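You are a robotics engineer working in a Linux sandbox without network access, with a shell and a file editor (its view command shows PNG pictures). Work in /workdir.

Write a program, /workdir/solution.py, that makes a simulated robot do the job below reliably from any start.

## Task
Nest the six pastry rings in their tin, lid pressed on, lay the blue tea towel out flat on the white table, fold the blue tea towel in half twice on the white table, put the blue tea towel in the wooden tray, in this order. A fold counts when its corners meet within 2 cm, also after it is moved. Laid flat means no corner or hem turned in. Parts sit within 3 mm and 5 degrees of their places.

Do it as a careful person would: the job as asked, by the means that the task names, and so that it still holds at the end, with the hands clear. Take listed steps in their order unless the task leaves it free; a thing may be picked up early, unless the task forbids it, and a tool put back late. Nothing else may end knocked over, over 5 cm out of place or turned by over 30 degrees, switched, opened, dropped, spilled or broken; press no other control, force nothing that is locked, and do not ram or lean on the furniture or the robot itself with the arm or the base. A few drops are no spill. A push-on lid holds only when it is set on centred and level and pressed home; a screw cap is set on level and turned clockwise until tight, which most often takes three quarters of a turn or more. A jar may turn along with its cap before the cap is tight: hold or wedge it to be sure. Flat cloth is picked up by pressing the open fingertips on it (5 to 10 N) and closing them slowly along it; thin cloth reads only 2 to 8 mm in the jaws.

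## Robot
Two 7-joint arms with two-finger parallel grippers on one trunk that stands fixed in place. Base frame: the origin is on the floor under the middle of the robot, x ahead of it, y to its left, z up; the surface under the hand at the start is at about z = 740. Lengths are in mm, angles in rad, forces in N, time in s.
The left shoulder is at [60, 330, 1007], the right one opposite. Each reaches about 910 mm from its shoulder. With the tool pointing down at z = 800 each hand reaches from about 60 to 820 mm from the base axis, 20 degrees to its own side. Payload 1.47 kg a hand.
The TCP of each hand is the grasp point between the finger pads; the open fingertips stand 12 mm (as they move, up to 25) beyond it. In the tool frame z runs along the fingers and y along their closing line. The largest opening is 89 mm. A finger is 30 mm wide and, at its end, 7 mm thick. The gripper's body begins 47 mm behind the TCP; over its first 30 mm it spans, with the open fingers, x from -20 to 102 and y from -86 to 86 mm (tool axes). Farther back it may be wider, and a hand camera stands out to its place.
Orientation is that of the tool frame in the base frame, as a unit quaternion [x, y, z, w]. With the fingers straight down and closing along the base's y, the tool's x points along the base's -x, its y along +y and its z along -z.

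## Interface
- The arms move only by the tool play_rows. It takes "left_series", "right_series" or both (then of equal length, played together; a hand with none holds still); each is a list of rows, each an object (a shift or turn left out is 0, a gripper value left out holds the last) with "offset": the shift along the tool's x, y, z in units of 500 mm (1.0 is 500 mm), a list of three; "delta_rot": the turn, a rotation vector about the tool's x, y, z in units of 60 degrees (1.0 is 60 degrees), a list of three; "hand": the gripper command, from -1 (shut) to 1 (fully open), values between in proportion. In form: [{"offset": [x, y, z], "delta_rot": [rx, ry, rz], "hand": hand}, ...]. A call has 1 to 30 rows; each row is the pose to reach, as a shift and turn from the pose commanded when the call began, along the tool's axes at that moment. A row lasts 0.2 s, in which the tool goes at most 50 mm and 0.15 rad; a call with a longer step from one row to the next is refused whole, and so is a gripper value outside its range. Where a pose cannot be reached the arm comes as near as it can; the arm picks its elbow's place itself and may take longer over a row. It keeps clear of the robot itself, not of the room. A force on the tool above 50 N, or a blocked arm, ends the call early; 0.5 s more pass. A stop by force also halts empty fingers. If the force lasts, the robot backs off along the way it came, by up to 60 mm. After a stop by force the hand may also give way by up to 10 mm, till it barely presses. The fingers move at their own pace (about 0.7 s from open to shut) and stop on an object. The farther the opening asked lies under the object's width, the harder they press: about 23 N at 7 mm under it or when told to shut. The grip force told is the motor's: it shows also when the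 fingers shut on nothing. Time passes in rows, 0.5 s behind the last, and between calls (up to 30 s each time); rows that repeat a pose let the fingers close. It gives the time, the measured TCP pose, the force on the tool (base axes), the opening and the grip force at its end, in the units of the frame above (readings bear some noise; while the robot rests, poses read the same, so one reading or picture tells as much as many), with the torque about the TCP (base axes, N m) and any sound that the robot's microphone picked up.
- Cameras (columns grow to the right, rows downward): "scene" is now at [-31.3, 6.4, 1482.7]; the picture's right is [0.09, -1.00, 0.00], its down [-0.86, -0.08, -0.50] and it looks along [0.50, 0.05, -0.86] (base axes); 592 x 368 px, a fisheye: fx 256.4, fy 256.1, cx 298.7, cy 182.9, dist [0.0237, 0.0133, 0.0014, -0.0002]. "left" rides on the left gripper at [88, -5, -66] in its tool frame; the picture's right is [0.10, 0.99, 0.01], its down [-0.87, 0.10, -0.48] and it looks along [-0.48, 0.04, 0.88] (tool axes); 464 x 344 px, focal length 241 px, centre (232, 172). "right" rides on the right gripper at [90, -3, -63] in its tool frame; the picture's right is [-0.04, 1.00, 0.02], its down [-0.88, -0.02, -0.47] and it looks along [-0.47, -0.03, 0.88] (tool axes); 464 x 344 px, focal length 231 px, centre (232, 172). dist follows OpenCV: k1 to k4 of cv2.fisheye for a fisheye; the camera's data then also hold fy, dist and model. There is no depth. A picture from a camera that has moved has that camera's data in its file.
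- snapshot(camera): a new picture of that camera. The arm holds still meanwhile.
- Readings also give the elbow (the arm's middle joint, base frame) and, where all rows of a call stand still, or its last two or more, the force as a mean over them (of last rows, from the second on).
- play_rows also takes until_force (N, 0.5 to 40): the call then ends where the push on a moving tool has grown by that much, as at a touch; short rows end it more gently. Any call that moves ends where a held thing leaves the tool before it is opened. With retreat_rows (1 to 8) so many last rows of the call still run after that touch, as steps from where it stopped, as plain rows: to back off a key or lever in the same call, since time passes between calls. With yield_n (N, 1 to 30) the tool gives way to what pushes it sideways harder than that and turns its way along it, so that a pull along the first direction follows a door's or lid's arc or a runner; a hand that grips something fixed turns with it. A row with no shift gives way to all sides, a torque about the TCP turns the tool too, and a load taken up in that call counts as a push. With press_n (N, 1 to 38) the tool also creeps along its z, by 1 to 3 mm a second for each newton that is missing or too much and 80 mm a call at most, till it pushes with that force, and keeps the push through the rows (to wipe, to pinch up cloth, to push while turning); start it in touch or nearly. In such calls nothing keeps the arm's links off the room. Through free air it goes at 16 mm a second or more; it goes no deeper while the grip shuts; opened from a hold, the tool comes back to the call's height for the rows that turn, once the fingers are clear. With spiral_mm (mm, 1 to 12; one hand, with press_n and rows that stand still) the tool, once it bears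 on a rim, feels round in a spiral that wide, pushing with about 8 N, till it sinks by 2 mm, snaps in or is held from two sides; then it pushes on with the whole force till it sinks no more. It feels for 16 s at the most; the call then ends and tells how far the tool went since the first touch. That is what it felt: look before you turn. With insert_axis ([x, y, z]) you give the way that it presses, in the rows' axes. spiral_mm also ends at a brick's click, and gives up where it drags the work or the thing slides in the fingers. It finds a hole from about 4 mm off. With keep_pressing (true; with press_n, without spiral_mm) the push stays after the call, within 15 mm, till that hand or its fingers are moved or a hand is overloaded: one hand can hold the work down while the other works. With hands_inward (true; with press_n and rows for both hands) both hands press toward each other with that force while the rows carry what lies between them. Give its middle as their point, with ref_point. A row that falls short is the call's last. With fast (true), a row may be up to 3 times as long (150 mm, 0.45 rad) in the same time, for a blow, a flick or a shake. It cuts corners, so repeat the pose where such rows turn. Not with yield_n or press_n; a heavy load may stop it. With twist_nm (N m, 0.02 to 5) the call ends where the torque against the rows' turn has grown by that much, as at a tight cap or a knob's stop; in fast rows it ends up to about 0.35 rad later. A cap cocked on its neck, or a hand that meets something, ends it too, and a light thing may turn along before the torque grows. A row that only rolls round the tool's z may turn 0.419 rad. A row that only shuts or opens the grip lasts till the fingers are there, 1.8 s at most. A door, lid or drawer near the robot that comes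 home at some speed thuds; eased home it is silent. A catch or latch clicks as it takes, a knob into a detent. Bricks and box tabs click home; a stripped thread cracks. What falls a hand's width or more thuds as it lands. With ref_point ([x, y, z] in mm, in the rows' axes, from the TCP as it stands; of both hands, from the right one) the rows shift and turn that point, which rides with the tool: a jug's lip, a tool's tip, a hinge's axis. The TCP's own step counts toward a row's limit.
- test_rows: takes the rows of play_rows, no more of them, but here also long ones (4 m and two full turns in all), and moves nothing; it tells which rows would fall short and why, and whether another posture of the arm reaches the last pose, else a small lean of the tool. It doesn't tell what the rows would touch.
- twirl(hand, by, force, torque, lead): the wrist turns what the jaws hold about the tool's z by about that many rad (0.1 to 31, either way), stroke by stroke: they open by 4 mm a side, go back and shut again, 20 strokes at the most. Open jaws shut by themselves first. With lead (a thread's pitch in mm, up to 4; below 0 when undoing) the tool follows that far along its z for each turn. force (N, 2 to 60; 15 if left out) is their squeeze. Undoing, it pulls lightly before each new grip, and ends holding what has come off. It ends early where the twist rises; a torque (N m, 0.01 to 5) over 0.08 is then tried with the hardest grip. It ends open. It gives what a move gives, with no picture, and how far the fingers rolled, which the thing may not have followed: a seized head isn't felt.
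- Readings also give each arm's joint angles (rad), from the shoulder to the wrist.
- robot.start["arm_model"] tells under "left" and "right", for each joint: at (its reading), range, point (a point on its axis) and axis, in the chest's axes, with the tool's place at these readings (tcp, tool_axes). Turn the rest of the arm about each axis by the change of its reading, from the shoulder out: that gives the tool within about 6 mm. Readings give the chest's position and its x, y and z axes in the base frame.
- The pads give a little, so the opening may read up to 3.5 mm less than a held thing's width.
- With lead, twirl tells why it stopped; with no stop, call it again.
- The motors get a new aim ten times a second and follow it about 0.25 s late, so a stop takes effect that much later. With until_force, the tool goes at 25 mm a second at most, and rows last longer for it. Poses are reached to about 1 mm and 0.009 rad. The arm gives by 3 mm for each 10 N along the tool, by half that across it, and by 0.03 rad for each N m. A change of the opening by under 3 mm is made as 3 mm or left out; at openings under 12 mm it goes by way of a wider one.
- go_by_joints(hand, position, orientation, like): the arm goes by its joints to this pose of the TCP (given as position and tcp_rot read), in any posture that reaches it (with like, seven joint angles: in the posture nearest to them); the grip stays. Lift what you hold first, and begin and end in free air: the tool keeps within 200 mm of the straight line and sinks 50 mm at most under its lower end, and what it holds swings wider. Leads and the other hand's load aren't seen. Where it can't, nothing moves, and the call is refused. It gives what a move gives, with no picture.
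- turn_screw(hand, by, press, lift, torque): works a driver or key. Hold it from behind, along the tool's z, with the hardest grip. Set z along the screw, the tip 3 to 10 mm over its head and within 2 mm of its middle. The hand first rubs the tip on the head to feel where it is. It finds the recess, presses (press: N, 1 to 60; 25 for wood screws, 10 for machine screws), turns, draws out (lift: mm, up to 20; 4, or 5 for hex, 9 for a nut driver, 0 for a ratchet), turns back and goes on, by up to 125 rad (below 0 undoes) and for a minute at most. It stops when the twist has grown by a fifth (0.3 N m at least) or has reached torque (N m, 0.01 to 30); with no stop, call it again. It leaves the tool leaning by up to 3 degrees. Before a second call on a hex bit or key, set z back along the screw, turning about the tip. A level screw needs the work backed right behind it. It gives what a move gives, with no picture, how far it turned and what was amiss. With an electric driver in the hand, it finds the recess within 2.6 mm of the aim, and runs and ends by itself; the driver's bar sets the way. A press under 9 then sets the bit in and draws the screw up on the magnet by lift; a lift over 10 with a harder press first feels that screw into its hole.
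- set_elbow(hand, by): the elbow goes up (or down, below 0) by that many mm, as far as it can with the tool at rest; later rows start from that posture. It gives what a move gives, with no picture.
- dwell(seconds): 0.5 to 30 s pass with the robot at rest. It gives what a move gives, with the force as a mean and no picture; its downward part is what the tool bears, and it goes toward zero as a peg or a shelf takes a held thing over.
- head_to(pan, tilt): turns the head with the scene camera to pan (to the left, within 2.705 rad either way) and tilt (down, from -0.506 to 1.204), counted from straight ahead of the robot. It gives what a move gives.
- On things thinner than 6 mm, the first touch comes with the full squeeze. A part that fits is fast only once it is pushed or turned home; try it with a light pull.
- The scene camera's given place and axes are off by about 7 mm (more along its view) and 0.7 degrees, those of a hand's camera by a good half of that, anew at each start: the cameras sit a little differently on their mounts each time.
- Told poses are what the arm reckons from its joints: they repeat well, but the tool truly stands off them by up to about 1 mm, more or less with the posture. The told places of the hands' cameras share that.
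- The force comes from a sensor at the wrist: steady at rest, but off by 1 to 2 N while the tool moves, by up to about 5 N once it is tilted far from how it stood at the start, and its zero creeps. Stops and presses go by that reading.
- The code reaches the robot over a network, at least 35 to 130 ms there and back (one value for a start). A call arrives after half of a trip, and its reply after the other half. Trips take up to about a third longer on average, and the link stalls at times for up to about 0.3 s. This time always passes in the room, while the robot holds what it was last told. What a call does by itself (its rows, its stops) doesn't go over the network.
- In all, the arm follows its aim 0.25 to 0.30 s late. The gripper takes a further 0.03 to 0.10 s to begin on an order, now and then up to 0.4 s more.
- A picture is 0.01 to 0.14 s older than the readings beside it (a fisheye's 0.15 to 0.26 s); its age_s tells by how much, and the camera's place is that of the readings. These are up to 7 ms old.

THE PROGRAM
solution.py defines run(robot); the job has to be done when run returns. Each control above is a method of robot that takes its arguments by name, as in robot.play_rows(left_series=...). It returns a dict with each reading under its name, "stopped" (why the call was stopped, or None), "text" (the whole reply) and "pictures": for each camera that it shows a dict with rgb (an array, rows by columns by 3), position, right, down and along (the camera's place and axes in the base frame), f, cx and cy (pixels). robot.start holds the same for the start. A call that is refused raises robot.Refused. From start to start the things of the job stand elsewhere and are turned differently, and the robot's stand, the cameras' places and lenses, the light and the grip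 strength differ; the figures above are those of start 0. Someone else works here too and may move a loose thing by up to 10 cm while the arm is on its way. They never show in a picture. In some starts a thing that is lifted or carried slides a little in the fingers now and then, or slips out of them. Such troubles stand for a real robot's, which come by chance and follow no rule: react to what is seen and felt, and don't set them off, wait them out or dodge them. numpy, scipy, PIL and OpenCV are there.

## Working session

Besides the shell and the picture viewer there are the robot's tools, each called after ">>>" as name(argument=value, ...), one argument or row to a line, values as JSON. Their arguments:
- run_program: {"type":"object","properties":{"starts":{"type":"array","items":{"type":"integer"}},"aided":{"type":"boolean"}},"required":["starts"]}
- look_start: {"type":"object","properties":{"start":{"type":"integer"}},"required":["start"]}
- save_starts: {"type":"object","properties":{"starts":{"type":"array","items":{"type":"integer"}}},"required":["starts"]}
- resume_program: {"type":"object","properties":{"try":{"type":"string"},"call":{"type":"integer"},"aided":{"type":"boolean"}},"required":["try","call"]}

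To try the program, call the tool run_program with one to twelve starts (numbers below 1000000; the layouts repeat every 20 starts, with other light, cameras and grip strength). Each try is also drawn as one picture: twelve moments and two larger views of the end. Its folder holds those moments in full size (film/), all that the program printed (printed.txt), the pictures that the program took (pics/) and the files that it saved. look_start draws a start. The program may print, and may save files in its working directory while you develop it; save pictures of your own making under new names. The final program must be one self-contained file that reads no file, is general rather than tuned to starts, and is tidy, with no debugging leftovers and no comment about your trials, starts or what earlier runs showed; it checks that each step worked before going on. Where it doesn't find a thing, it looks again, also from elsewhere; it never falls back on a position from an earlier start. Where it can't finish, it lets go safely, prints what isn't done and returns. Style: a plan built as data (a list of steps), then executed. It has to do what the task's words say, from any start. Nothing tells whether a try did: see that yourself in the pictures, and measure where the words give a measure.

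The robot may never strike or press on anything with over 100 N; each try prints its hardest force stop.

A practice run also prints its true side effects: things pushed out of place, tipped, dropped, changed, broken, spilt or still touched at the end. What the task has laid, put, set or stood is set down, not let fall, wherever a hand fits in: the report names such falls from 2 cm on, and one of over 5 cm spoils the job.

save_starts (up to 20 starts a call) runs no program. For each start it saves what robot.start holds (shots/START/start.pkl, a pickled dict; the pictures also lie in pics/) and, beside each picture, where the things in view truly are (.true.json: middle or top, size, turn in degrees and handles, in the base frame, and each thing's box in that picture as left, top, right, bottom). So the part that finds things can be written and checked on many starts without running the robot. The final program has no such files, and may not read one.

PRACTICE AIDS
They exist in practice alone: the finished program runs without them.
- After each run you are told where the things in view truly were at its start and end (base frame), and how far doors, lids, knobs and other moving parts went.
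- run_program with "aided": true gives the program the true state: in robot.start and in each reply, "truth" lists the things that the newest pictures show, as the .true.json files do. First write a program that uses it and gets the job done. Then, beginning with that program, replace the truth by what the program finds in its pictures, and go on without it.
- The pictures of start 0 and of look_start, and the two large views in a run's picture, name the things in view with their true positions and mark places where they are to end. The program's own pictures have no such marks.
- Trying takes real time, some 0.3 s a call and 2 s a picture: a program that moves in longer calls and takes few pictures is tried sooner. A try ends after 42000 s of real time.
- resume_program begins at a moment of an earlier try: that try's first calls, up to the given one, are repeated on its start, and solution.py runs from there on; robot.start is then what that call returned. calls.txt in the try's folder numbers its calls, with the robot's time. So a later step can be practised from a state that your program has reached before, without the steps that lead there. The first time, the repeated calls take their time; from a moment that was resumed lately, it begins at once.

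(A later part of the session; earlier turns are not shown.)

```bash
cd /workdir && cat src/00_head.py src/10_geometry.py src/35_arms.py src/40_rig.py
```

```text
"""Nest six pastry rings in their tin, close it, then spread, fold and put away a tea towel.

Lengths are in mm, angles in rad and forces in N; places are in the robot's base frame.
"""
from dataclasses import dataclass
from functools import partial
from typing import Callable, Optional

import cv2
import numpy as np
from scipy import ndimage, optimize, signal
from scipy.spatial.transform import Rotation

HANDS = ("left", "right")
SIDE = {"left": 1, "right": -1}
OTHER = {"left": "right", "right": "left"}
SHOULDER = {hand: np.array([60.0, 330.0 * SIDE[hand]]) for hand in HANDS}
EASY_REACH = 630.0  # from the shoulder, seen from above, with the tool pointing down
SHOULDER_Z = 1007.0
ARM_LENGTH = 636.0  # from the shoulder to the wrist's bend, a little short of straight
WRIST_CRANK = 76.0
WRIST_LENGTH = 247.0
WRIST_RANGE = 2.85
OPEN = 89.0
FINGER_WIDTH = 30.0
FINGER_THICKNESS = 7.0
ROUGH_TABLE_Z = 740.0

RING_NAMES = ("largest", "large", "medium", "small", "very small", "smallest")
RING_RADII = (29.5, 25.7, 21.9, 18.1, 14.3, 10.5)
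RING_HEIGHT = 30.0
WALL = 1.8
TIN_RADIUS = 34.1
TIN_HEIGHT = 37.0
TIN_FLOOR = 4.0
LID_RADIUS = 37.0
LID_HEIGHT = 9.0
LID_SEAT = 30.0  # the height of the lid's lower edge on the closed tin
KNOB_RADIUS = 11.0
KNOB_TOP = 28.0
TRAY_SIZE = (300.0, 230.0)
TRAY_HEIGHT = 30.0
TRAY_FLOOR = 6.0
TOWEL_LENGTH = 470.0
TOWEL_WIDTH = 330.0


class Stuck(Exception):
    """A step cannot be finished."""


# ---------------------------------------------------------------- geometry


def unit(vector):
    return np.asarray(vector, float) / (np.linalg.norm(vector) + 1e-12)


def distance(a, b):
    return float(np.linalg.norm(np.subtract(a, b)))


def heading(angle):
    return np.stack([np.cos(angle), np.sin(angle)], axis=-1)


def bearing(vector):
    return float(np.arctan2(vector[1], vector[0]))


def wrap(angle, period=2 * np.pi):
    return (angle + period / 2) % period - period / 2


def at(xy, z):
    """Points of the plane, raised to the height z."""
    xy = np.asarray(xy, float)[..., :2]
    return np.concatenate([xy, np.broadcast_to(z, xy.shape[:-1])[..., None]], axis=-1)


def turn(vector):
    return Rotation.from_rotvec(vector).as_matrix()


def turn_vector(matrix):
    return Rotation.from_matrix(matrix).as_rotvec()


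def pose(xy, z, yaw, lean=(0.0, 0.0)):
    """A tool pose: fingers down, the camera behind them looking toward yaw, then swung by lean."""
    return np.array([xy[0], xy[1], z, yaw, lean[0], lean[1]], float)


def tool_axes(tool):
    return turn([tool[5], -tool[4], 0]) @ turn([0, 0, tool[3]]) @ np.diag([-1.0, 1.0, -1.0])


def shifted(tool, xy=(0.0, 0.0), z=0.0):
    return tool + pose(xy, z, 0.0)


def fingertip(opening):
    """How far the fingertips stand beyond the TCP: they swing on links of 55 mm."""
    return float(np.sqrt(55.0 ** 2 - (opening / 2 - 9.0) ** 2) - 30.0)


class Grid:
    """A patch of a level plane as an array: rows run along x, columns along y."""

    def __init__(self, low, high, cell):
        self.low = np.asarray(low, float)[:2]
        self.cell = cell
        self.shape = tuple(np.round((np.asarray(high)[:2] - self.low) / cell).astype(int) + 1)
        self.xy = self.place(np.moveaxis(np.indices(self.shape), 0, -1))

    @classmethod
    def around(cls, centre, half, cell):
        centre = np.asarray(centre, float)[:2]
        return cls(centre - half, centre + half, cell)

    def place(self, index):
        return self.low + np.asarray(index) * self.cell

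    def index(self, xy):
        return (np.asarray(xy)[..., :2] - self.low) / self.cell

    def sample(self, values, xy):
        index = np.moveaxis(np.atleast_2d(self.index(xy)), -1, 0)
        return ndimage.map_coordinates(values.astype(np.float32), index, order=1)


# ---------------------------------------------------------------- what the arms can do

# A hand as balls in tool axes (x, y, z, radius): fingers, body, camera and wrist.
HAND_BALLS = np.array([(0, 0, 10, 24), (0, 0, -20, 34), (0, 42, -70, 36), (0, -42, -70, 36),
                       (0, 0, -115, 52), (0, 0, -170, 50), (0, 0, -240, 62),
                       (95, 0, -76, 32), (62, 0, -115, 22)], float)


def clearance(tool, other):
    """The gap between two hands."""
    first, second = (hand[:3] + HAND_BALLS[:, :3] @ tool_axes(hand).T for hand in (tool, other))
    apart = np.linalg.norm(first[:, None] - second, axis=-1)
    return float((apart - HAND_BALLS[:, 3] - HAND_BALLS[:, 3:]).min())


def arm_slack(hand, tool):
    """How much farther the arm could stretch."""
    fingers = tool_axes(tool)[:, 2]
    wrist = tool[:3] - WRIST_LENGTH * fingers - at(SHOULDER[hand], SHOULDER_Z)
    crank = unit(np.cross(fingers, [-wrist[1], wrist[0], 0]))
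    return ARM_LENGTH - float(np.linalg.norm(wrist - WRIST_CRANK * crank))


def tips_at(xy, z, yaw, lean=(0.0, 0.0), opening=0.0):
    """The pose that puts the middle between the fingertips at a place."""
    tool = pose(xy, z, yaw, lean)
    tool[:3] -= fingertip(opening) * tool_axes(tool)[:, 2]
    return tool


def reaching(hand, xy, z, yaw, lean=(0.0, 0.0)):
    """Like tips_at, with the fingers leaning outward as far as it takes to get there."""
    outward = unit(np.subtract(xy[:2], SHOULDER[hand]))
    tools = [tips_at(xy, z, yaw, lean + extra * outward) for extra in np.arange(0, 1.3, 0.025)]
    return max(tools, key=lambda tool: min(arm_slack(hand, tool), 0.0))


def wrist_turn(hand, xy, yaw):
    """How far a yaw turns the wrist from the middle of its range."""
    return abs(SIDE[hand] * (yaw - bearing(np.subtract(xy[:2], SHOULDER[hand]))) - np.pi)


def yaw_choices(hand, xy, yaw, period=np.pi):
    """The yaws that are the same to the jaws and that the wrist can take."""
    yaws = yaw + period * np.arange(-round(12 / period), round(12 / period) + 1)
    return [choice for choice in yaws if wrist_turn(hand, xy, choice) <= WRIST_RANGE]


# ---------------------------------------------------------------- the robot


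class Rig:
    """The robot, moved by tool poses in the base frame."""

    def __init__(self, robot):
        self.robot = robot
        self.now = robot.start
        self.mount = {}
        self.white = {}
        self.aim = {}
        for hand in HANDS:
            outward = bearing(self.position(hand)[:2] - SHOULDER[hand])
            wrist = self.now[f"{hand}_joint angles"][-1] + np.pi
            self.aim[hand] = self.measured(hand, outward + SIDE[hand] * wrist)

    def position(self, hand):
        return np.array(self.now[f"{hand}_position"], float)

    def axes(self, hand):
        return Rotation.from_quat(self.now[f"{hand}_tcp_rot"]).as_matrix()

    def opening(self, hand):
        return float(self.now[f"{hand}_gripper_width"])

    def force(self, hand):
        return np.array(self.now[f"{hand}_contact_force"], float)

    def measured(self, hand, near_yaw=None):
        near_yaw = self.aim[hand][3] if near_yaw is None else near_yaw
        axes = self.axes(hand)
        lean = unit(axes[:2, 2]) * np.arccos(np.clip(-axes[2, 2], -1, 1))
        yaw = bearing(turn([-lean[1], lean[0], 0]) @ -axes[:, 0])
        position = self.position(hand)
        return pose(position, position[2], near_yaw + wrap(yaw - near_yaw), lean)

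    def call(self, control, **arguments):
        try:
            reply = getattr(self.robot, control)(**arguments)
        except self.robot.Refused as refusal:
            raise Stuck(f"the robot refused: {refusal}") from refusal
        if "left_position" in reply:
            self.now = reply
        return reply

    def look(self, camera):
        picture = self.call("snapshot", camera=camera)["pictures"][camera]
        view = View(picture, self.mount.get(camera))
        view.white = self.white.get(camera)
        if camera in self.mount:
            view.hide_gripper(self.position(camera), self.axes(camera), self.opening(camera), 1.5)
        return view

    def rows(self, hand, path, openings=None):
        origin, axes = self.aim[hand][:3], tool_axes(self.aim[hand])
        rows = [{"offset": ((tool[:3] - origin) @ axes / 500).tolist(),
                 "delta_rot": (turn_vector(axes.T @ tool_axes(tool)) * 3 / np.pi).tolist()}
                for tool in path]
        for row, opening in zip(rows, [] if openings is None else openings):
            row["hand"] = float(np.clip(2 * opening / OPEN - 1, -1, 1))
        return rows

    def paths(self, goals, step, hold=0):
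        """Rows' poses through each hand's waypoints, at most `step` apart and in time with each other."""
        corners = np.array([np.vstack([self.aim[hand], goals[hand]]) for hand in goals])
        legs = []
        for start, end in zip(np.moveaxis(corners, 1, 0), np.moveaxis(corners, 1, 0)[1:]):
            way = np.linalg.norm((end - start).reshape(-1, 2, 3), axis=-1) / [step, 0.13]
            legs.extend(np.linspace(start, end, max(int(np.ceil(way.max() - 1e-6)), 1) + 1)[1:])
        return dict(zip(goals, np.moveaxis(np.array(legs + legs[-1:] * hold), 1, 0)))

    def move(self, goals, step=45.0, hold=0, opening=None, **options):
        """Take the hands through their waypoints; True if nothing ended the move early."""
        paths = self.paths(goals, step, hold)
        count = len(next(iter(paths.values())))
        openings = None if opening is None else np.broadcast_to(opening, count)
        for part in np.array_split(np.arange(count), -(-count // 30)):
            series = {f"{hand}_series": self.rows(hand, path[part], None if opening is None else openings[part])
                      for hand, path in paths.items()}
            reply = self.call("play_rows", **series, **options)
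            early = reply["stopped"] or "out of reach" in reply["text"]
            for hand, path in paths.items():
                reached = np.linalg.norm(path[part, :3] - self.position(hand), axis=1).argmin()
                self.aim[hand] = path[part[reached if early else -1]].copy()
                self.follow(hand, 0.0 if early else 2.5)
            if early:
                return False
        return True

    def follow(self, hand, slack):
        """Rows count from the commanded pose: where the tool is not there, count from the tool."""
        measured = self.measured(hand)
        for part, limit in ((slice(0, 3), slack), (slice(3, 6), 0.02)):
            if distance(measured[part], self.aim[hand][part]) > limit:
                self.aim[hand][part] = measured[part]

    def go(self, hand, *waypoints, **options):
        return self.move({hand: waypoints}, **options)

    def shift(self, hands, xy=(0.0, 0.0), z=0.0, **options):
        return self.move({hand: shifted(self.aim[hand], xy, z) for hand in hands}, **options)

    def grip(self, hands, opening):
        self.shift(hands, opening=opening)
```

```bash
cd /workdir && cat src/70_hands.py src/72_towel.py
```

```text
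# ---------------------------------------------------------------- handling the towel

HANG = 485.0  # fingertips this far over the table hold the towel clear of it by a short edge
EMPTY = 0.7  # shut jaws that read less than this hold no cloth
# By the number of folds: the depth and height from which the towel is looked at, its length along the lane and its width.
SHAPES = ((270, 260, TOWEL_LENGTH, TOWEL_WIDTH), (190, 170, TOWEL_LENGTH / 2, TOWEL_WIDTH),
          (160, 150, TOWEL_WIDTH / 2, TOWEL_LENGTH / 2))


def together(*stations):
    """Each hand's waypoints, from stations that give a pose for each hand."""
    return {hand: [station[hand] for station in stations] for hand in stations[0]}


class Hands:
    """Pinches, carries and lets go of cloth."""

    def __init__(self, bench):
        self.bench, self.rig = bench, bench.rig
        self.holding = set()

    def spot(self, hand, xy, height, yaw=None, lean=(0.0, 0.0)):
        return reaching(hand, xy, self.bench.z + height, self.rig.aim[hand][3] if yaw is None else yaw, lean)

    def tips(self, hand):
        return self.rig.position(hand) + fingertip(0) * self.rig.axes(hand)[:, 2]

    def span(self):
        return distance(self.tips("left"), self.tips("right"))

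    def resting(self, hand, xy, yaw, lean, opening):
        """The pose in which the lowest corner of the open fingertips is just over the table."""
        tool = self.spot(hand, xy, 0, yaw, lean)
        dip = np.abs(tool_axes(tool)[2, :2]) @ [FINGER_WIDTH / 2, opening / 2]
        return tips_at(xy, self.bench.z + 3.5 + dip, yaw, tool[4:], opening)

    def pinch(self, shapes, opening):
        """Press the open fingertips on the cloth and close them; shapes give each hand's pose by opening."""
        rig = self.rig
        openings = np.r_[[opening] * 4, np.linspace(opening, 0, int(opening / 5.5) + 1)[1:], 0, 0]
        paths = {hand: [shape(width) for width in openings] for hand, shape in shapes.items()}
        self.carry({hand: [shifted(path[0], z=70), path[0]] for hand, path in paths.items()}, step=25, opening=opening)
        rig.move(paths, opening=openings, press_n=7)
        self.holding |= set(shapes)
        self.carry({hand: shifted(path[-1], z=22) for hand, path in paths.items()})

    def scoop(self, tips, yaws, opening, rise=0.0, beyond=6.0):
        """Pinch at tips: the inner finger pins the cloth, and the outer one sweeps the tip up to it."""
        def shape(hand, width):
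            tip, tilt = tips[hand], min(np.arcsin(min(rise / (width + FINGER_THICKNESS), 1.0)), 0.36)
            middle = tip.place + (opening - beyond - np.cos(tilt) * width / 2) * tip.inward
            tool = self.resting(hand, middle, yaws[hand], tilt * tip.inward, opening)
            return shifted(tool, z=np.sin(tilt) * (width - opening) / 2)

        self.pinch({hand: partial(shape, hand) for hand in tips}, opening)

    def gather(self, grips, opening, floor=0.0):
        """Pinch up a pleat between both fingers; grips give each hand's place, yaw and lean."""
        tools = {hand: shifted(self.resting(hand, *grip, opening), z=floor) for hand, grip in grips.items()}
        self.pinch({hand: lambda _, tool=tool: tool for hand, tool in tools.items()}, opening)

    def carry(self, goals, step=30.0, **options):
        if not self.rig.move(goals, step=step, **options):
            raise Stuck(self.rig.now["stopped"] or "an arm did not get to its place")
        if any(self.rig.opening(hand) < EMPTY for hand in self.holding):
            raise Stuck("the towel is not in the grip")

    def stretch(self, limit):
        """Draw the hands apart till the cloth between them is just taut; gives their distance."""
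        rig = self.rig
        apart = unit((self.tips("left") - self.tips("right"))[:2])
        slack = (rig.force("right") - rig.force("left"))[:2] @ apart
        for _ in range(6):
            way = max(limit - self.span(), 2.0) / 2 * apart
            if rig.move({hand: shifted(rig.aim[hand], SIDE[hand] * way) for hand in HANDS}, step=3, until_force=1.3):
                raise Stuck("the towel did not come taut")
            if (rig.force("right") - rig.force("left"))[:2] @ apart - slack > 1.0:
                break
        span = self.span()
        self.carry({hand: shifted(rig.aim[hand], -4 * SIDE[hand] * apart) for hand in HANDS})
        return span

    def release(self, hands, opening):
        self.rig.grip(hands, opening)
        self.holding -= set(hands)


def easy_yaw(hand, xy, yaw, wanted, period=np.pi):
    return min(yaw_choices(hand, xy, yaw, period), key=lambda choice: abs(choice - wanted))


class TowelWork:
    """Spreads the towel in the lane between the tin and the tray, folds it and puts it away."""

    def __init__(self, bench):
        self.bench, self.rig, self.hands = bench, bench.rig, Hands(bench)

    @property
    def lane(self):
        """The frame of the free lane: from the front edge, along its middle."""
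        bench = self.bench
        left = bench.table.local(bench.tin.centre)[1] - LID_RADIUS
        right = bench.table.local(bench.tray.place(rectangle(TRAY_SIZE)))[:, 1].max()
        return Frame(bench.table.place((0, max((left + right) / 2, left - TOWEL_WIDTH / 2 - 55))), bench.table.yaw)

    def abreast(self, depth, height, span, turns=(1, 1), lean=0.0, swing=0.0, tilts=(0.0, 0.0)):
        """Both hands side by side over the lane.

        turns: each wrist's outward turn, in right angles. lean: the fingers point ahead by this much.
        swing: the pair is turned about its middle. tilts: each hand's fingers point inward by this much.
        """
        line = Frame(self.lane.place((depth, 0)), self.lane.yaw + swing)
        return {hand: self.hands.spot(hand, line.place((0, SIDE[hand] * span / 2)), height,
                                      line.yaw + SIDE[hand] * turned * np.pi / 2, (lean, -SIDE[hand] * inward) @ line.axes)
                for hand, turned, inward in zip(HANDS, turns, tilts)}

    # Looking

    def border(self, views, centre, half, cell=1.5, height=3.0):
        grid = Grid.around(centre, half, cell)
        return outline(towel_mask(views, grid, self.bench.z + height, self.bench.table), grid)

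    def look_down(self, hand, xy, height, yaw):
        """A picture of a place from a hand that stands this high."""
        self.hands.carry({hand: self.hands.spot(hand, xy + (45 - 0.3 * height) * heading(yaw), height, yaw)},
                         step=45, hold=1, opening=OPEN)
        return self.rig.look(hand)

    def survey(self, depth, height):
        """The towel's border, seen from both hands over the lane."""
        self.hands.carry(self.abreast(depth, height, 250, tilts=(0.35, 0.35)), step=45, hold=1, opening=OPEN)
        return self.border([self.rig.look(hand) for hand in HANDS], self.lane.place((depth, 0)), 380)

    def sheet(self, folds):
        """The towel's outline, which has to be that of so many folds."""
        depth, height, length, width = SHAPES[folds]
        sheet = fit_sheet(self.survey(depth, height), self.lane.yaw)
        if not sheet.measures(length, width, 14):
            raise Stuck("the towel does not lie " + ("squarely folded" if folds else "flat"))
        return sheet

    # Finding a short edge

    def take_tip(self, hand, tip, wanted_yaw):
        """Look at a tip from close by and pinch it."""
        yaw = easy_yaw(hand, tip.place, bearing(tip.inward) + np.pi / 2, wanted_yaw)
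        border = self.border([self.look_down(hand, tip.place, 125, yaw)], tip.place, 130, 1.0)
        outward = border @ -tip.inward - 3 * np.maximum(np.linalg.norm(border - tip.place, axis=1) - 30, 0)
        close = tip_at(border, int(outward.argmax()))
        if distance(close.place, tip.place) > 55:
            raise Stuck("the towel's tip was no longer in its place")
        self.hands.scoop({hand: close}, {hand: easy_yaw(hand, close.place, bearing(close.inward) + np.pi / 2, yaw)}, 52)

    def take_any_tip(self, middle):
        """With the right hand, pinch the tip that stands out farthest from the heap, or else its middle."""
        bench = self.bench
        border = self.border([self.look_down("right", middle + (0, 10), 360, -np.pi / 2)], middle, 380)
        middle = border.mean(axis=0)

        def room(xy):
            return min(distance(xy, bench.tin.centre) - LID_RADIUS, bench.table.local(xy)[0] + 5, bench.off_tray(xy))

        def merit(tip):
            return (distance(tip.place, middle) - 40 * abs(tip.angle - np.pi / 2)
                    - max(distance(tip.place, SHOULDER["right"]) - EASY_REACH, 0))

        tips = find_tips(border) + [farthest_tip(border, direction) for direction in DIRECTIONS[::9]]
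        tips = [tip for tip in tips if room(tip.place) > 25]
        if tips:
            self.take_tip("right", max(tips, key=merit), -np.pi)
        else:
            self.hands.gather({"right": (middle, -np.pi / 2, (0.0, 0.0))}, 60, floor=TRAY_FLOOR + 5)

    def hanging_length(self, hand):
        """How far the towel hangs down from the other hand, seen from the side."""
        top = self.hands.tips(OTHER[hand])
        yaw = self.lane.yaw + SIDE[hand] * 1.5 * np.pi
        self.hands.carry({hand: self.hands.spot(hand, top[:2] - 250 * heading(yaw), 240, yaw, 0.55 * heading(yaw))},
                         step=45, hold=2, opening=OPEN)
        grid = Grid((-160, 280), (160, 600), 3.0)
        dye, _ = dye_map([self.rig.look(hand)], top + grid.xy @ [at(self.lane.axes[0], 0), (0, 0, -1)])
        return grid.xy[blue_squares(dye, grid), 1].max(initial=300)

    def take_lowest_corner(self, hand):
        """Let the towel hang from the other hand, draw its lowest corner out over the table and pinch it."""
        hands, lane, other, side = self.hands, self.lane, OTHER[hand], SIDE[hand]

        def held(across, height):
            return hands.spot(other, lane.place((140, side * across)), height)

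        self.bench.park(hand)
        hands.carry({other: [shifted(self.rig.aim[other], z=100), held(100, 600)]})
        length = min(self.hanging_length(hand), 560)
        hands.carry({other: [held(140, length + 40), held(0, length - 40), held(-230, length - 215)]}, step=25)
        view = self.look_down(hand, lane.place((140, side * 90)), 250, self.rig.aim[hand][3])
        tip = farthest_tip(self.border([view], lane.place((140, side * 60)), 250), side * lane.axes[1])
        if side * lane.local(tip.place)[1] < -30:
            raise Stuck("the towel's lowest corner did not come to lie on the table")
        self.take_tip(hand, tip, side * np.pi)

    def lay_loose_corners(self, hand):
        """Stretch the towel between the hands, trail its loose corners over the table and free this hand."""
        hands, lane = self.hands, self.lane

        def ridge(depth, height, span):
            return {each: hands.spot(each, lane.place((depth, SIDE[each] * span / 2 - 40)), height) for each in HANDS}

        hands.carry(ridge(60, 330, hands.span()))
        span = hands.stretch(600) - 10
        hands.carry(together(ridge(20, 330, span), ridge(120, 255, span), ridge(340, 115, span)), step=25)
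        hands.carry({hand: hands.spot(hand, lane.place((350, SIDE[hand] * (span / 2 - 90) - 30)), 45)})
        hands.release([hand], 50)
        self.rig.shift([hand], z=150)

    def take_next_corner(self, hand):
        """Pinch the loose corner that shares a short edge with the other hand's; False if none shows."""
        lane, held = self.lane, self.hands.tips(OTHER[hand])
        view = self.look_down(hand, lane.place((180, SIDE[hand] * 50 - 30)), 270, lane.yaw + SIDE[hand] * np.pi)

        def misfit(tip):
            return abs(distance(at(tip.place, self.bench.z), held) - 250) + 100 * abs(tip.angle - np.pi / 2)

        tips = [tip for tip in find_tips(self.border([view], lane.place((140, 0)), 300))
                if lane.local(tip.place)[0] < 270 and misfit(tip) < 75]
        if tips:
            self.take_tip(hand, min(tips, key=misfit), SIDE[hand] * 1.5 * np.pi)
        return bool(tips)

    def take_corners(self, border, end):
        """Pinch both corners of the towel's far (1) or near (-1) end; False unless they lie open."""
        tips = {hand: farthest_tip(border, (end, SIDE[hand]) @ self.lane.axes) for hand in HANDS}
        if (abs(distance(tips["left"].place, tips["right"].place) - TOWEL_WIDTH + 12) > 24
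                or any(abs(tip.angle - np.pi / 2) > 0.4 or self.lane.local(tip.place)[0] < 8 for tip in tips.values())):
            return False
        self.hands.scoop(tips, {hand: easy_yaw(hand, tip.place, bearing(tip.inward) + np.pi / 2, SIDE[hand] * np.pi / 2)
                                for hand, tip in tips.items()}, 42)
        return True

    def hang(self, span, turns):
        """Raise the towel by two corners and draw them apart; gives the span at which to carry it."""
        self.hands.carry(self.abreast(180, HANG, span, turns))
        return max(self.hands.stretch(TOWEL_WIDTH + 15) - 6, span)

    def take_short_edge(self, middle):
        """Pass the towel from corner to corner till it hangs untwisted by a short edge; gives span and turns."""
        hands = self.hands
        self.take_any_tip(middle)
        for _ in range(4):
            (holder,) = hands.holding
            self.take_lowest_corner(OTHER[holder])
            self.lay_loose_corners(holder)
            if self.take_next_corner(holder):
                hands.carry(self.abreast(220, 220, 205, (2.7, 2.7)))
                for turned in (3, 1):
                    turns = [3 if hand == holder else turned for hand in HANDS]
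                    span = self.hang(205, turns)
                    if span > TOWEL_WIDTH - 72:
                        return span, turns
                hands.release([OTHER[holder]], OPEN)
        raise Stuck("no short edge of the towel was found")

    def open_out(self):
        """Get hold of a short edge and trail the other one flat over the table."""
        self.bench.park(*HANDS)
        border = self.border([self.rig.look("scene")], self.lane.place((300, 0)), 600, 3.0)
        nearly_flat = cv2.contourArea(border.astype(np.float32)) > 0.8 * TOWEL_LENGTH * TOWEL_WIDTH
        if nearly_flat and self.take_corners(self.survey(120, 200), -1):
            span, turns = self.hang(265, (1, 1)), (1, 1)
        else:
            self.bench.park("left")
            span, turns = self.take_short_edge(border.mean(axis=0))
        self.hands.carry(together(*[self.abreast(depth, height, span, turns) for depth, height in
                                    ((490, 475), (240, 360), (-30, 200), (130, 120), (130, 30))]))
        self.hands.release(HANDS, 50)
        self.rig.shift(HANDS, z=110)

    # Laying out, folding and putting away

    def lay_flat(self):
        """Take the towel up by its far corners and draw it flat over the table's front edge."""
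        hands = self.hands
        if not self.take_corners(self.survey(220, 200), 1):
            raise Stuck("the towel's far corners do not lie open")
        span = self.hang(265, (1, 1))
        hands.carry(together(*[self.abreast(depth, height, span, (turned, turned), lean) for depth, height, turned, lean in (
            (-45, HANG, 1, 0), (-45, 420, 1, 0), (60, 370, 1, 0), (250, 180, 1, 0), (420, 50, 1.3, 0), (490, 16, 1.5, 0.4))]))
        hands.release(HANDS, 30)
        self.rig.shift(HANDS, z=35, opening=60)

    def smooth_corners(self):
        """Stroke the two corners that were just let go outward."""
        hands = self.hands
        strokes = {}
        for hand in HANDS:
            outward, yaw = unit((1, SIDE[hand]) @ self.lane.axes), self.rig.aim[hand][3]
            strokes[hand] = [shifted(hands.resting(hand, hands.tips(hand)[:2] + way * outward, yaw, 0.15 * outward, 0), z=height)
                             for way, height in ((-35, 35), (-30, 1.5), (50, 1.5), (50, 80))]
        hands.carry({hand: stroke[0] for hand, stroke in strokes.items()}, step=12, opening=0)
        hands.carry(strokes, step=16)

    def spread(self):
        self.open_out()
        self.lay_flat()
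        self.smooth_corners()

    def fold(self, folds):
        """Lift the towel by the line of the next crease and draw both halves over the front edge together."""
        hands, lane = self.hands, self.lane
        corners = np.roll(self.sheet(folds).corners, -folds, axis=0)
        left, right = corners[2:].mean(axis=0), corners[:2].mean(axis=0)
        drop = distance(corners[0], corners[1]) / 2
        turns, tilt, insets = ((1, 3), 0.4, (23, 13)) if folds else ((1, 1), 0.0, (16, 16))
        swing = wrap(bearing(left - right) - np.pi / 2 - lane.yaw)
        axes, depth = Frame(left, lane.yaw + swing).axes, lane.local(corners)[:, 0].mean()
        hands.carry(together(*[self.abreast(depth, 150, 290, turns, swing=part * swing) for part in (0.5, 1)]), step=45)
        hands.gather({hand: (end + (-3, -SIDE[hand] * inset) @ axes, lane.yaw + swing + SIDE[hand] * turned * np.pi / 2,
                             -inward * axes[1])
                      for hand, end, inset, turned, inward in zip(HANDS, (left, right), insets, turns, (tilt, 0))}, 46)
        held = partial(self.abreast, span=distance(left, right) - sum(insets) - 3, turns=turns, tilts=(tilt, 0.0))
        end = drop + 75
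        hands.carry({hand: shifted(self.rig.aim[hand], -2 * SIDE[hand] * axes[1], drop - 20) for hand in HANDS})
        hands.carry(together(*[held(depth, drop + 25, swing=part * swing) for part in (0.8, 0.6, 0.4, 0.2, 0)],
                             held(-45, drop + 25), held(-45, drop - 50), held(40, drop - 75), held(end - 110, 55, lean=-0.2),
                             held(end - 30, 25, lean=-0.5), held(end, 12 + 15 * tilt, lean=-0.5)), step=25)
        hands.release(HANDS, 26)
        hands.carry(together(held(end + 22, 52, lean=-0.5), held(end, 130)))

    def put_away(self):
        """Take the folded towel by its four loose corners and trail it into the tray."""
        bench, hands = self.bench, self.hands
        bench.find_tray()
        corners = self.sheet(2).corners
        bench.park("left")
        tip = Tip(corners[3], unit(unit(corners[0] - corners[3]) + unit(corners[2] - corners[3])), np.pi / 2)
        yaw = easy_yaw("right", tip.place, bearing(tip.inward) + np.pi / 2, -0.75 * np.pi)
        hands.scoop({"right": tip}, {"right": yaw}, 70, rise=7)
        target = bench.tray.place((TOWEL_LENGTH / 4, TOWEL_WIDTH / 4))
        inward = unit(bench.tray.origin - target)
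        yaw += wrap(bearing(inward) - bearing(corners[1] - corners[3]))

        def over(back, height, lean=0.0):
            return hands.spot("right", target + (60 + back) * inward, TRAY_FLOOR + height, yaw, lean * inward)

        hands.carry({"right": [hands.spot("right", corners.mean(axis=0), 290), over(235, 285)]})
        hands.carry({"right": [over(235, 225), over(195, 180), over(90, 70), over(25, 32), over(0, 16, -0.6)]}, step=20)
        hands.release(["right"], 30)
        hands.carry({"right": over(0, 45, -0.6)}, opening=80)
        hands.carry({"right": over(0, 110, -0.3)})

    def check_put_away(self):
        tray = self.bench.tray
        view = self.look_down("right", tray.place((-20, -60)), 220, tray.yaw - np.pi / 2)
        sheet = fit_sheet(self.border([view], tray.origin, 260, height=TRAY_FLOOR + 6), tray.yaw)
        inside = (np.abs(tray.local(sheet.corners)) < np.divide(TRAY_SIZE, 2)).all()
        if not (inside and sheet.measures(TOWEL_LENGTH / 2, TOWEL_WIDTH / 2, 30)):
            raise Stuck("the towel does not lie folded in the tray")

    def let_go(self):
        """Bring what the hands still hold of the towel down in the lane, and clear them."""
        hands, rig = self.hands, self.rig

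        def bring(depth, height):
            way = self.lane.place((depth, 0)) - np.mean([hands.tips(hand)[:2] for hand in hands.holding], axis=0)
            rig.move({hand: hands.spot(hand, hands.tips(hand)[:2] + way, height) for hand in hands.holding}, step=30)

        if any(hands.tips(hand)[2] > self.bench.z + 60 for hand in hands.holding):
            bring(150, 430)
            for hand in [hand for hand in hands.holding if rig.opening(hand) < EMPTY]:
                hands.release([hand], OPEN)
                self.bench.park(hand)
            if hands.holding:
                bring(380, 65 if len(hands.holding) == 2 else 35)
        if hands.holding:
            hands.release(list(hands.holding), 50)
        self.bench.park(*HANDS)
```

```bash
cd /workdir && cat src/20_view.py src/34_cloth.py src/50_bench.py src/90_plan.py
```

```text
# ---------------------------------------------------------------- pictures


class View:
    """A picture with its camera; `error` is the mount's shift and turn in the camera's axes."""

    def __init__(self, picture, error=None):
        self.picture = picture
        self.rgb = picture["rgb"].astype(np.float32)
        self.usable = np.ones(self.rgb.shape[:2], np.float32)
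        self.white = None
        self.correct(np.zeros(6) if error is None else error)

    def correct(self, error):
        told = np.array([self.picture[axis] for axis in ("right", "down", "along")], float)
        self.position = np.asarray(self.picture["position"], float) + error[:3] @ told
        self.axes = turn(error[3:]) @ told

    def project(self, points):
        picture = self.picture
        x, y, z = np.moveaxis((points - self.position) @ self.axes.T, -1, 0)
        if picture.get("model") == "fisheye":
            off_axis = np.hypot(x, y) + 1e-9
            angle = np.arctan2(off_axis, z)
            scale = angle * np.polyval([*picture["dist"][::-1], 1.0], angle ** 2) / off_axis
        else:
            scale = 1.0 / np.maximum(z, 1.0)
        return np.stack([picture["cx"] + picture["f"] * scale * x,
                         picture["cy"] + picture.get("fy", picture["f"]) * scale * y], axis=-1)

    def rays(self, pixels):
        picture = self.picture
        focal = [picture["f"], picture.get("fy", picture["f"])]
        flat = (np.asarray(pixels, float) - [picture["cx"], picture["cy"]]) / focal
        if picture.get("model") == "fisheye":
            angle = bent = np.linalg.norm(flat, axis=-1, keepdims=True) + 1e-9
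            for _ in range(6):
                angle = bent / np.polyval([*picture["dist"][::-1], 1.0], angle ** 2)
            flat = flat * np.tan(np.minimum(angle, 1.5)) / bent
        rays = at(flat, 1.0) @ self.axes
        return rays / np.linalg.norm(rays, axis=-1, keepdims=True)

    def on_plane(self, pixels, z):
        rays = self.rays(pixels)
        return self.position[:2] + rays[..., :2] * (z - self.position[2]) / rays[..., 2:]

    def sample(self, points, image=None):
        """Colours at a two-dimensional array of points, and which of them are in plain view."""
        pixels = self.project(points).astype(np.float32)
        values = cv2.remap(self.rgb if image is None else image, pixels, None, cv2.INTER_CUBIC,
                           borderMode=cv2.BORDER_REPLICATE)
        return values, cv2.remap(self.usable, pixels, None, cv2.INTER_LINEAR) > 0.99

    def tints(self):
        """Images of redness and blueness against green, both zero for the table's own colour."""
        white = table_white(self) if self.white is None else self.white
        logs = np.log(cv2.GaussianBlur(self.rgb, (0, 0), 0.7) / white + 0.08).astype(np.float32)
        return logs[..., 0] - logs[..., 1], logs[..., 2] - logs[..., 1]

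    def hide_gripper(self, tcp, axes, opening, margin):
        inner, tip = opening / 2, fingertip(opening)
        boxes = [((-15, 15), (inner, inner + 8), (-40, tip)),
                 ((-16, 16), (inner, inner + 13), (-40, tip - 11)),
                 ((-20, 20), (inner, inner + 36), (-70, tip - 50)),
                 ((-20, 22), (0, 86), (-70, -44))]
        for xs, ys, zs in boxes:
            spans = [(low - margin, high + margin) for low, high in (xs, ys, zs)]
            corners = np.stack(np.meshgrid(*spans), axis=-1).reshape(-1, 3)
            for side in (1, -1):
                pixels = self.project(tcp + (corners * [1, side, 1]) @ axes.T)
                cv2.fillConvexPoly(self.usable, cv2.convexHull(pixels.astype(np.int32)), 0)


def brightness(colours):
    return np.log(np.maximum(colours.mean(axis=-1), 0) + 25.0)


def table_white(view):
    """The table's colour: that of the picture's bright, even parts."""
    light = ndimage.gaussian_filter(brightness(view.rgb), 1.5)
    even = (ndimage.maximum_filter(light, 15) - ndimage.minimum_filter(light, 15) < 0.1) & (view.usable > 0)
    even &= light > np.percentile(light, 40)
    return np.median(view.rgb[even if even.sum() > 200 else light >= np.percentile(light, 90)], axis=0)


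def largest_patch(mask):
    labels, count = ndimage.label(mask)
    return labels == 1 + np.bincount(labels.ravel())[1:].argmax() if count else mask


# ---------------------------------------------------------------- the towel in pictures


@dataclass
class Tip:
    """A place where the towel's outline comes to a point."""
    place: np.ndarray
    inward: np.ndarray
    angle: float


@dataclass
class Sheet:
    """A four-sided outline: its corners, counter-clockwise from the near right one, and its deepest flaw."""
    corners: np.ndarray
    flaw: float

    def measures(self, length, width, slack):
        """Whether it is a clean rectangle of this length ahead and this width across."""
        sides = np.linalg.norm(self.corners - np.roll(self.corners, -1, axis=0), axis=1)
        return self.flaw < slack and np.abs(sides - [length, width] * 2).max() < slack


def grown(mask, by, grid):
    return ndimage.distance_transform_edt(~mask) * grid.cell <= by


def dye_map(views, points):
    """How blue these points look in the nearest pictures, and which of them any picture shows."""
    dye, seen = 0.0, 0.0
    for view in views:
        red, blue = view.tints()
        values, in_view = view.sample(points, (blue - red) * (blue > -0.12))
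        weight = in_view / np.linalg.norm(points - view.position, axis=-1) ** 8
        dye, seen = dye + values * weight, seen + weight
    return dye / (seen + 1e-60), seen > 0


def blue_squares(dye, grid):
    """The largest group of the towel's squares."""
    squares = dye > max(0.3, 0.55 * np.percentile(dye, 99.8))
    squares = ndimage.binary_opening(squares, iterations=int(np.ceil(1.4 / grid.cell)))
    return squares & largest_patch(grown(squares, 15, grid))


def towel_mask(views, grid, z, table):
    """The cells of the table that the towel covers: its blue squares and the pale stripes beside them."""
    dye, seen = dye_map(views, at(grid.xy, z))
    seen &= table.local(grid.xy)[..., 0] > 0
    squares = blue_squares(dye * seen, grid)
    if squares.sum() * grid.cell ** 2 < 600:
        raise Stuck("the towel is not in sight")
    near = grown(squares, 16, grid) & seen
    around = grown(near, 25, grid) & ~near & seen
    mask = near & (dye > 0.075 + np.clip(np.median(dye[around]) if around.any() else 0, -0.03, 0.05))
    return largest_patch(ndimage.binary_fill_holes(~grown(~grown(mask, 14, grid), 14, grid)))


def outline(mask, grid):
    """Points along a patch's border, 2 mm apart."""
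    contours, _ = cv2.findContours(mask.astype(np.uint8), cv2.RETR_EXTERNAL, cv2.CHAIN_APPROX_NONE)
    points = ndimage.gaussian_filter1d(grid.place(max(contours, key=len)[:, 0, ::-1]), 1.5, axis=0, mode="wrap")
    points = np.vstack([points, points[:1]])
    run = np.r_[0, np.cumsum(np.linalg.norm(np.diff(points, axis=0), axis=1))]
    return np.stack([np.interp(np.arange(0, run[-1], 2.0), run, axis) for axis in points.T], axis=-1)


def tip_at(border, index):
    """The tip at a point of the border; where straight edges meet there, it is their crossing."""
    sides = [border[(index + way * np.arange(8, 36)) % len(border)] for way in (1, -1)]
    middles = [side.mean(axis=0) for side in sides]
    ways = [unit(np.linspace(-1, 1, len(side)) @ side) for side in sides]
    angle = float(np.arccos(np.clip(ways[0] @ ways[1], -1, 1)))
    runs = np.linalg.lstsq(np.transpose([ways[0], -ways[1]]), middles[1] - middles[0], rcond=None)[0]
    crossing = middles[0] + runs[0] * ways[0]
    if abs(angle - np.pi / 2) < 0.35 and distance(crossing, border[index]) < 13:
        return Tip(crossing, unit(ways[0] + ways[1]), angle)
    return Tip(border[index], unit(np.mean(middles, axis=0) - border[index]), angle)


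def find_tips(border):
    """The border's outward points."""
    chord = np.roll(border, -20, axis=0) - np.roll(border, 20, axis=0)
    out = border - np.roll(border, 20, axis=0)
    sense = np.sign(cv2.contourArea(border.astype(np.float32), oriented=True))
    bulge = sense * (out[:, 0] * chord[:, 1] - out[:, 1] * chord[:, 0]) / (np.linalg.norm(chord, axis=1) + 1e-9)
    peaks = (bulge > 16) & (bulge == ndimage.maximum_filter1d(bulge, 31, mode="wrap"))
    return [tip_at(border, index) for index in np.flatnonzero(peaks)]


def farthest_tip(border, direction):
    return tip_at(border, int(np.argmax(border @ direction)))


def fit_sheet(border, yaw):
    """The four straight sides that fit a border, as seen looking along this yaw."""
    turned = yaw + wrap(np.radians(cv2.minAreaRect(border.astype(np.float32))[2]) - yaw, np.pi / 2)
    normals, offsets = [], []
    for outward in turned + np.pi / 2 * np.arange(-2, 2):
        side = Frame(np.zeros(2), outward)
        out, along = side.local(border).T
        fitted = chosen = (out > out.max() - 45) & (np.abs(along - along.mean()) < 0.44 * np.ptp(along))
        if chosen.sum() < 10:
            raise Stuck("the towel does not have four sides")
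        for _ in range(4):
            slope, offset = np.polyfit(along[fitted], out[fitted], 1)
            off = np.abs(out - slope * along - offset)
            fitted = chosen & (off <= np.percentile(off[chosen], 75))
        normals.append(side.place((1.0, -slope)))
        offsets.append(offset)
    corners = np.array([np.linalg.solve([normals[i], normals[i - 3]], [offsets[i], offsets[i - 3]]) for i in range(4)])
    off = np.abs(border @ np.transpose(normals) - offsets).min(axis=1)
    blunt = np.linalg.norm(border - corners[:, None], axis=-1).min(axis=1)
    return Sheet(corners, float(max(off.max(), blunt.max())))


# ---------------------------------------------------------------- getting to know the table

SWEEPS = ((90, 240), (170, 350), (20, 290))  # depths behind the front edge at which the hands look
CLEAR = 115.0  # a TCP this far over the table passes over everything on it


class Bench:
    """The table and where things stand on it."""

    def __init__(self, robot):
        self.rig = Rig(robot)
        self.z = ROUGH_TABLE_Z
        self.grid = Grid((150, -750), (1050, 750), 5.0)
        self.cloth = np.zeros(self.grid.shape, bool)
        self.table = self.tray = self.tin = None
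        self.parts = []

    def travel(self, goals, **options):
        """Go to these poses over the things on the table."""
        ways = {}
        for hand, goal in goals.items():
            ways[hand] = np.array([self.rig.aim[hand], goal, goal])
            ways[hand][:2, 2] = np.maximum(ways[hand][:2, 2], self.z + CLEAR)
        if not self.rig.move(ways, **options):
            raise Stuck("an arm did not get to its place")

    def park(self, *hands):
        goals = {hand: pose((250, 480 * SIDE[hand]), 1080, SIDE[hand] * np.pi / 2) for hand in hands}
        if any(distance(self.rig.aim[hand][:3], goals[hand][:3]) > 20 for hand in hands):
            self.travel(goals, opening=OPEN)

    def sweep(self, depths):
        """Pictures from both hands as they pass along the table."""
        views = {hand: [] for hand in HANDS}
        for depth, way in zip(depths, (1, -1)):
            for middle in (155, 5, -145)[::way]:
                self.rig.move({hand: reaching(hand, self.table.place((depth, middle + 175 * SIDE[hand])),
                                              self.z + 175, SIDE[hand] * np.pi / 2) for hand in HANDS}, hold=1)
                for hand in HANDS:
                    views[hand].append(self.rig.look(hand))
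        return views

    def calibrate(self):
        """Find how the hand cameras sit, from their own fingers against the table."""
        fits = {hand: [] for hand in HANDS}
        for depth, middle in ((90, 155), (90, 5), (180, 80), (240, -60)):
            self.travel({hand: pose(self.table.place((depth, middle + 175 * SIDE[hand])), self.z + 200,
                                    SIDE[hand] * np.pi / 2) for hand in HANDS}, opening=OPEN)
            for hand in HANDS:
                view = self.rig.look(hand)
                fits[hand].append(fit_mount(view, self.rig.position(hand), self.rig.axes(hand), self.rig.opening(hand)))
                self.rig.mount[hand] = max(fits[hand], key=lambda fit: fit[1])[0]
            if all(max(share for _, share in fits[hand]) > 0.9 for hand in HANDS):
                break

    def note(self, views):
        """Take stock of the parts and of the cloths in a sweep's pictures."""
        parts, votes = [], np.zeros(self.grid.shape)
        for view in views["left"] + views["right"]:
            below = view.position[:2] + 110 * unit(view.axes[2, :2])
            parts += spot_parts(view, Grid.around(below, 230, 1.0), self.z)
            red, blue = view.tints()
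            dyed, seen = view.sample(at(self.grid.xy, self.z + 20), np.maximum(blue, 0) - red)
            votes += np.where(dyed > 0.22, 1.0, -1.0) * seen
        self.parts = [part for part in distinct(parts) if self.table.local(part.centre)[0] > -20]
        self.cloth = ndimage.binary_opening(ndimage.binary_closing(votes > 0, iterations=3), iterations=2)
        self.cloth &= self.table.local(self.grid.xy)[..., 0] > 30

    def off_tray(self, xy):
        return (np.abs(self.tray.local(xy)) - np.divide(TRAY_SIZE, 2)).max(axis=-1)

    def room(self, xy, without=None):
        """How far places lie from the cloths, the tray and the parts."""
        xy = np.asarray(xy)
        gaps = [self.grid.sample(ndimage.distance_transform_edt(~self.cloth) * self.grid.cell, xy), self.off_tray(xy)]
        gaps += [np.linalg.norm(xy - part.centre, axis=-1) - part.radius for part in self.parts if part is not without]
        return np.min(gaps, axis=0)

    def bare_spot(self, near):
        """A free place on the table that both hands reach."""
        xy = self.grid.xy.reshape(-1, 2)
        stretch = np.max([np.linalg.norm(xy - SHOULDER[hand], axis=1) for hand in HANDS], axis=0)
        room = np.minimum(self.room(xy), self.table.local(xy)[:, 0] - 10)
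        effort = 0.05 * np.linalg.norm(xy - near, axis=1) + np.maximum(stretch - EASY_REACH + 20, 0)
        return xy[np.argmax(np.minimum(room, 70) - effort)]

    def touch_table(self):
        rig, spot = self.rig, self.bare_spot(self.table.place((150, 0)))
        self.park("right")
        self.travel({"left": tips_at(spot, self.z + 50, np.pi / 2)}, opening=0)
        for rise, step in ((0, 5.0), (4, 1.0)):
            rig.shift(["left"], z=rise)
            if rig.go("left", tips_at(spot, self.z - 25, np.pi / 2), step=step, until_force=3):
                raise Stuck("the table was not felt")
        felt = rig.position("left")[2] - fingertip(0)
        if abs(felt - self.z) > 18:
            raise Stuck("something lay where the table was to be felt")
        self.z = felt

    def find_tray(self):
        """The tray, roughly from the head and then closely from the right hand."""
        guesses = [Frame(self.table.place((depth, side)), self.table.yaw + yaw) for depth in range(140, 540, 20)
                   for side in range(-800, 200, 20) for yaw in (-0.3, -0.15, 0, 0.15, 0.3)]
        self.park(*HANDS)
        rough, _ = find_tray(self.rig.look("scene"), self.z, guesses)
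        self.travel({"right": reaching("right", rough.place((-20, 20)), self.z + 260, rough.yaw - np.pi / 2)})
        self.tray, score = find_tray(self.rig.look("right"), self.z, [rough])
        if score < 0.45:
            raise Stuck("the tray was not found")

    def explore(self):
        self.rig.call("head_to", pan=0.0, tilt=0.9)
        self.park(*HANDS)
        self.table = find_front_edge([self.rig.look("scene")], self.z)
        self.find_tray()
        self.calibrate()
        views = self.sweep(SWEEPS[0])
        self.rig.white = {hand: np.median([table_white(view) for view in views[hand]], axis=0) for hand in HANDS}
        self.note(views)
        self.touch_table()
        self.table = find_front_edge(views["left"] + views["right"], self.z)
        self.note(views)


# ---------------------------------------------------------------- the plan


@dataclass
class Step:
    """A step of the job. Its functions raise Stuck where they fail.

    check: looks whether the step's result holds; the steps without one test theirs as they go.
    """
    name: str
    work: Callable
    let_go: Callable
    tries: int
    check: Optional[Callable] = None


def make_plan(bench):
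    tin, towel, park = TinWork(bench), TowelWork(bench), partial(bench.park, *HANDS)
    return [
        Step("look over the table", bench.explore, park, 3),
        *[Step(f"nest the {name} ring", partial(tin.nest, radius), tin.let_go, 7)
          for name, radius in zip(RING_NAMES, RING_RADII)],
        Step("press the lid on", tin.close, tin.let_go, 7),
        Step("lay the towel out flat", towel.spread, towel.let_go, 10, partial(towel.sheet, 0)),
        Step("fold the towel in half", partial(towel.fold, 0), towel.let_go, 5, partial(towel.sheet, 1)),
        Step("fold the towel in half again", partial(towel.fold, 1), towel.let_go, 5, partial(towel.sheet, 2)),
        Step("put the towel in the tray", towel.put_away, towel.let_go, 4, towel.check_put_away),
        Step("clear the hands", park, park, 2),
    ]


def succeeds(step, action):
    try:
        if action:
            action()
    except Stuck as trouble:
        print(f"{step.name}: {trouble}")
        return False
    return True


def run(robot):
    """Work through the plan; after a failure, go on behind the last step whose result still holds."""
    plan, done = make_plan(Bench(robot)), 0
    while done < len(plan):
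        step = plan[done]
        if succeeds(step, step.work) and succeeds(step, step.check):
            done += 1
            continue
        succeeds(step, step.let_go)
        step.tries -= 1
        if not step.tries:
            print("Not done:", "; ".join(step.name for step in plan[done:-1]))
            return
        while done and not succeeds(plan[done - 1], plan[done - 1].check):
            done -= 1
    print("Done.")
```

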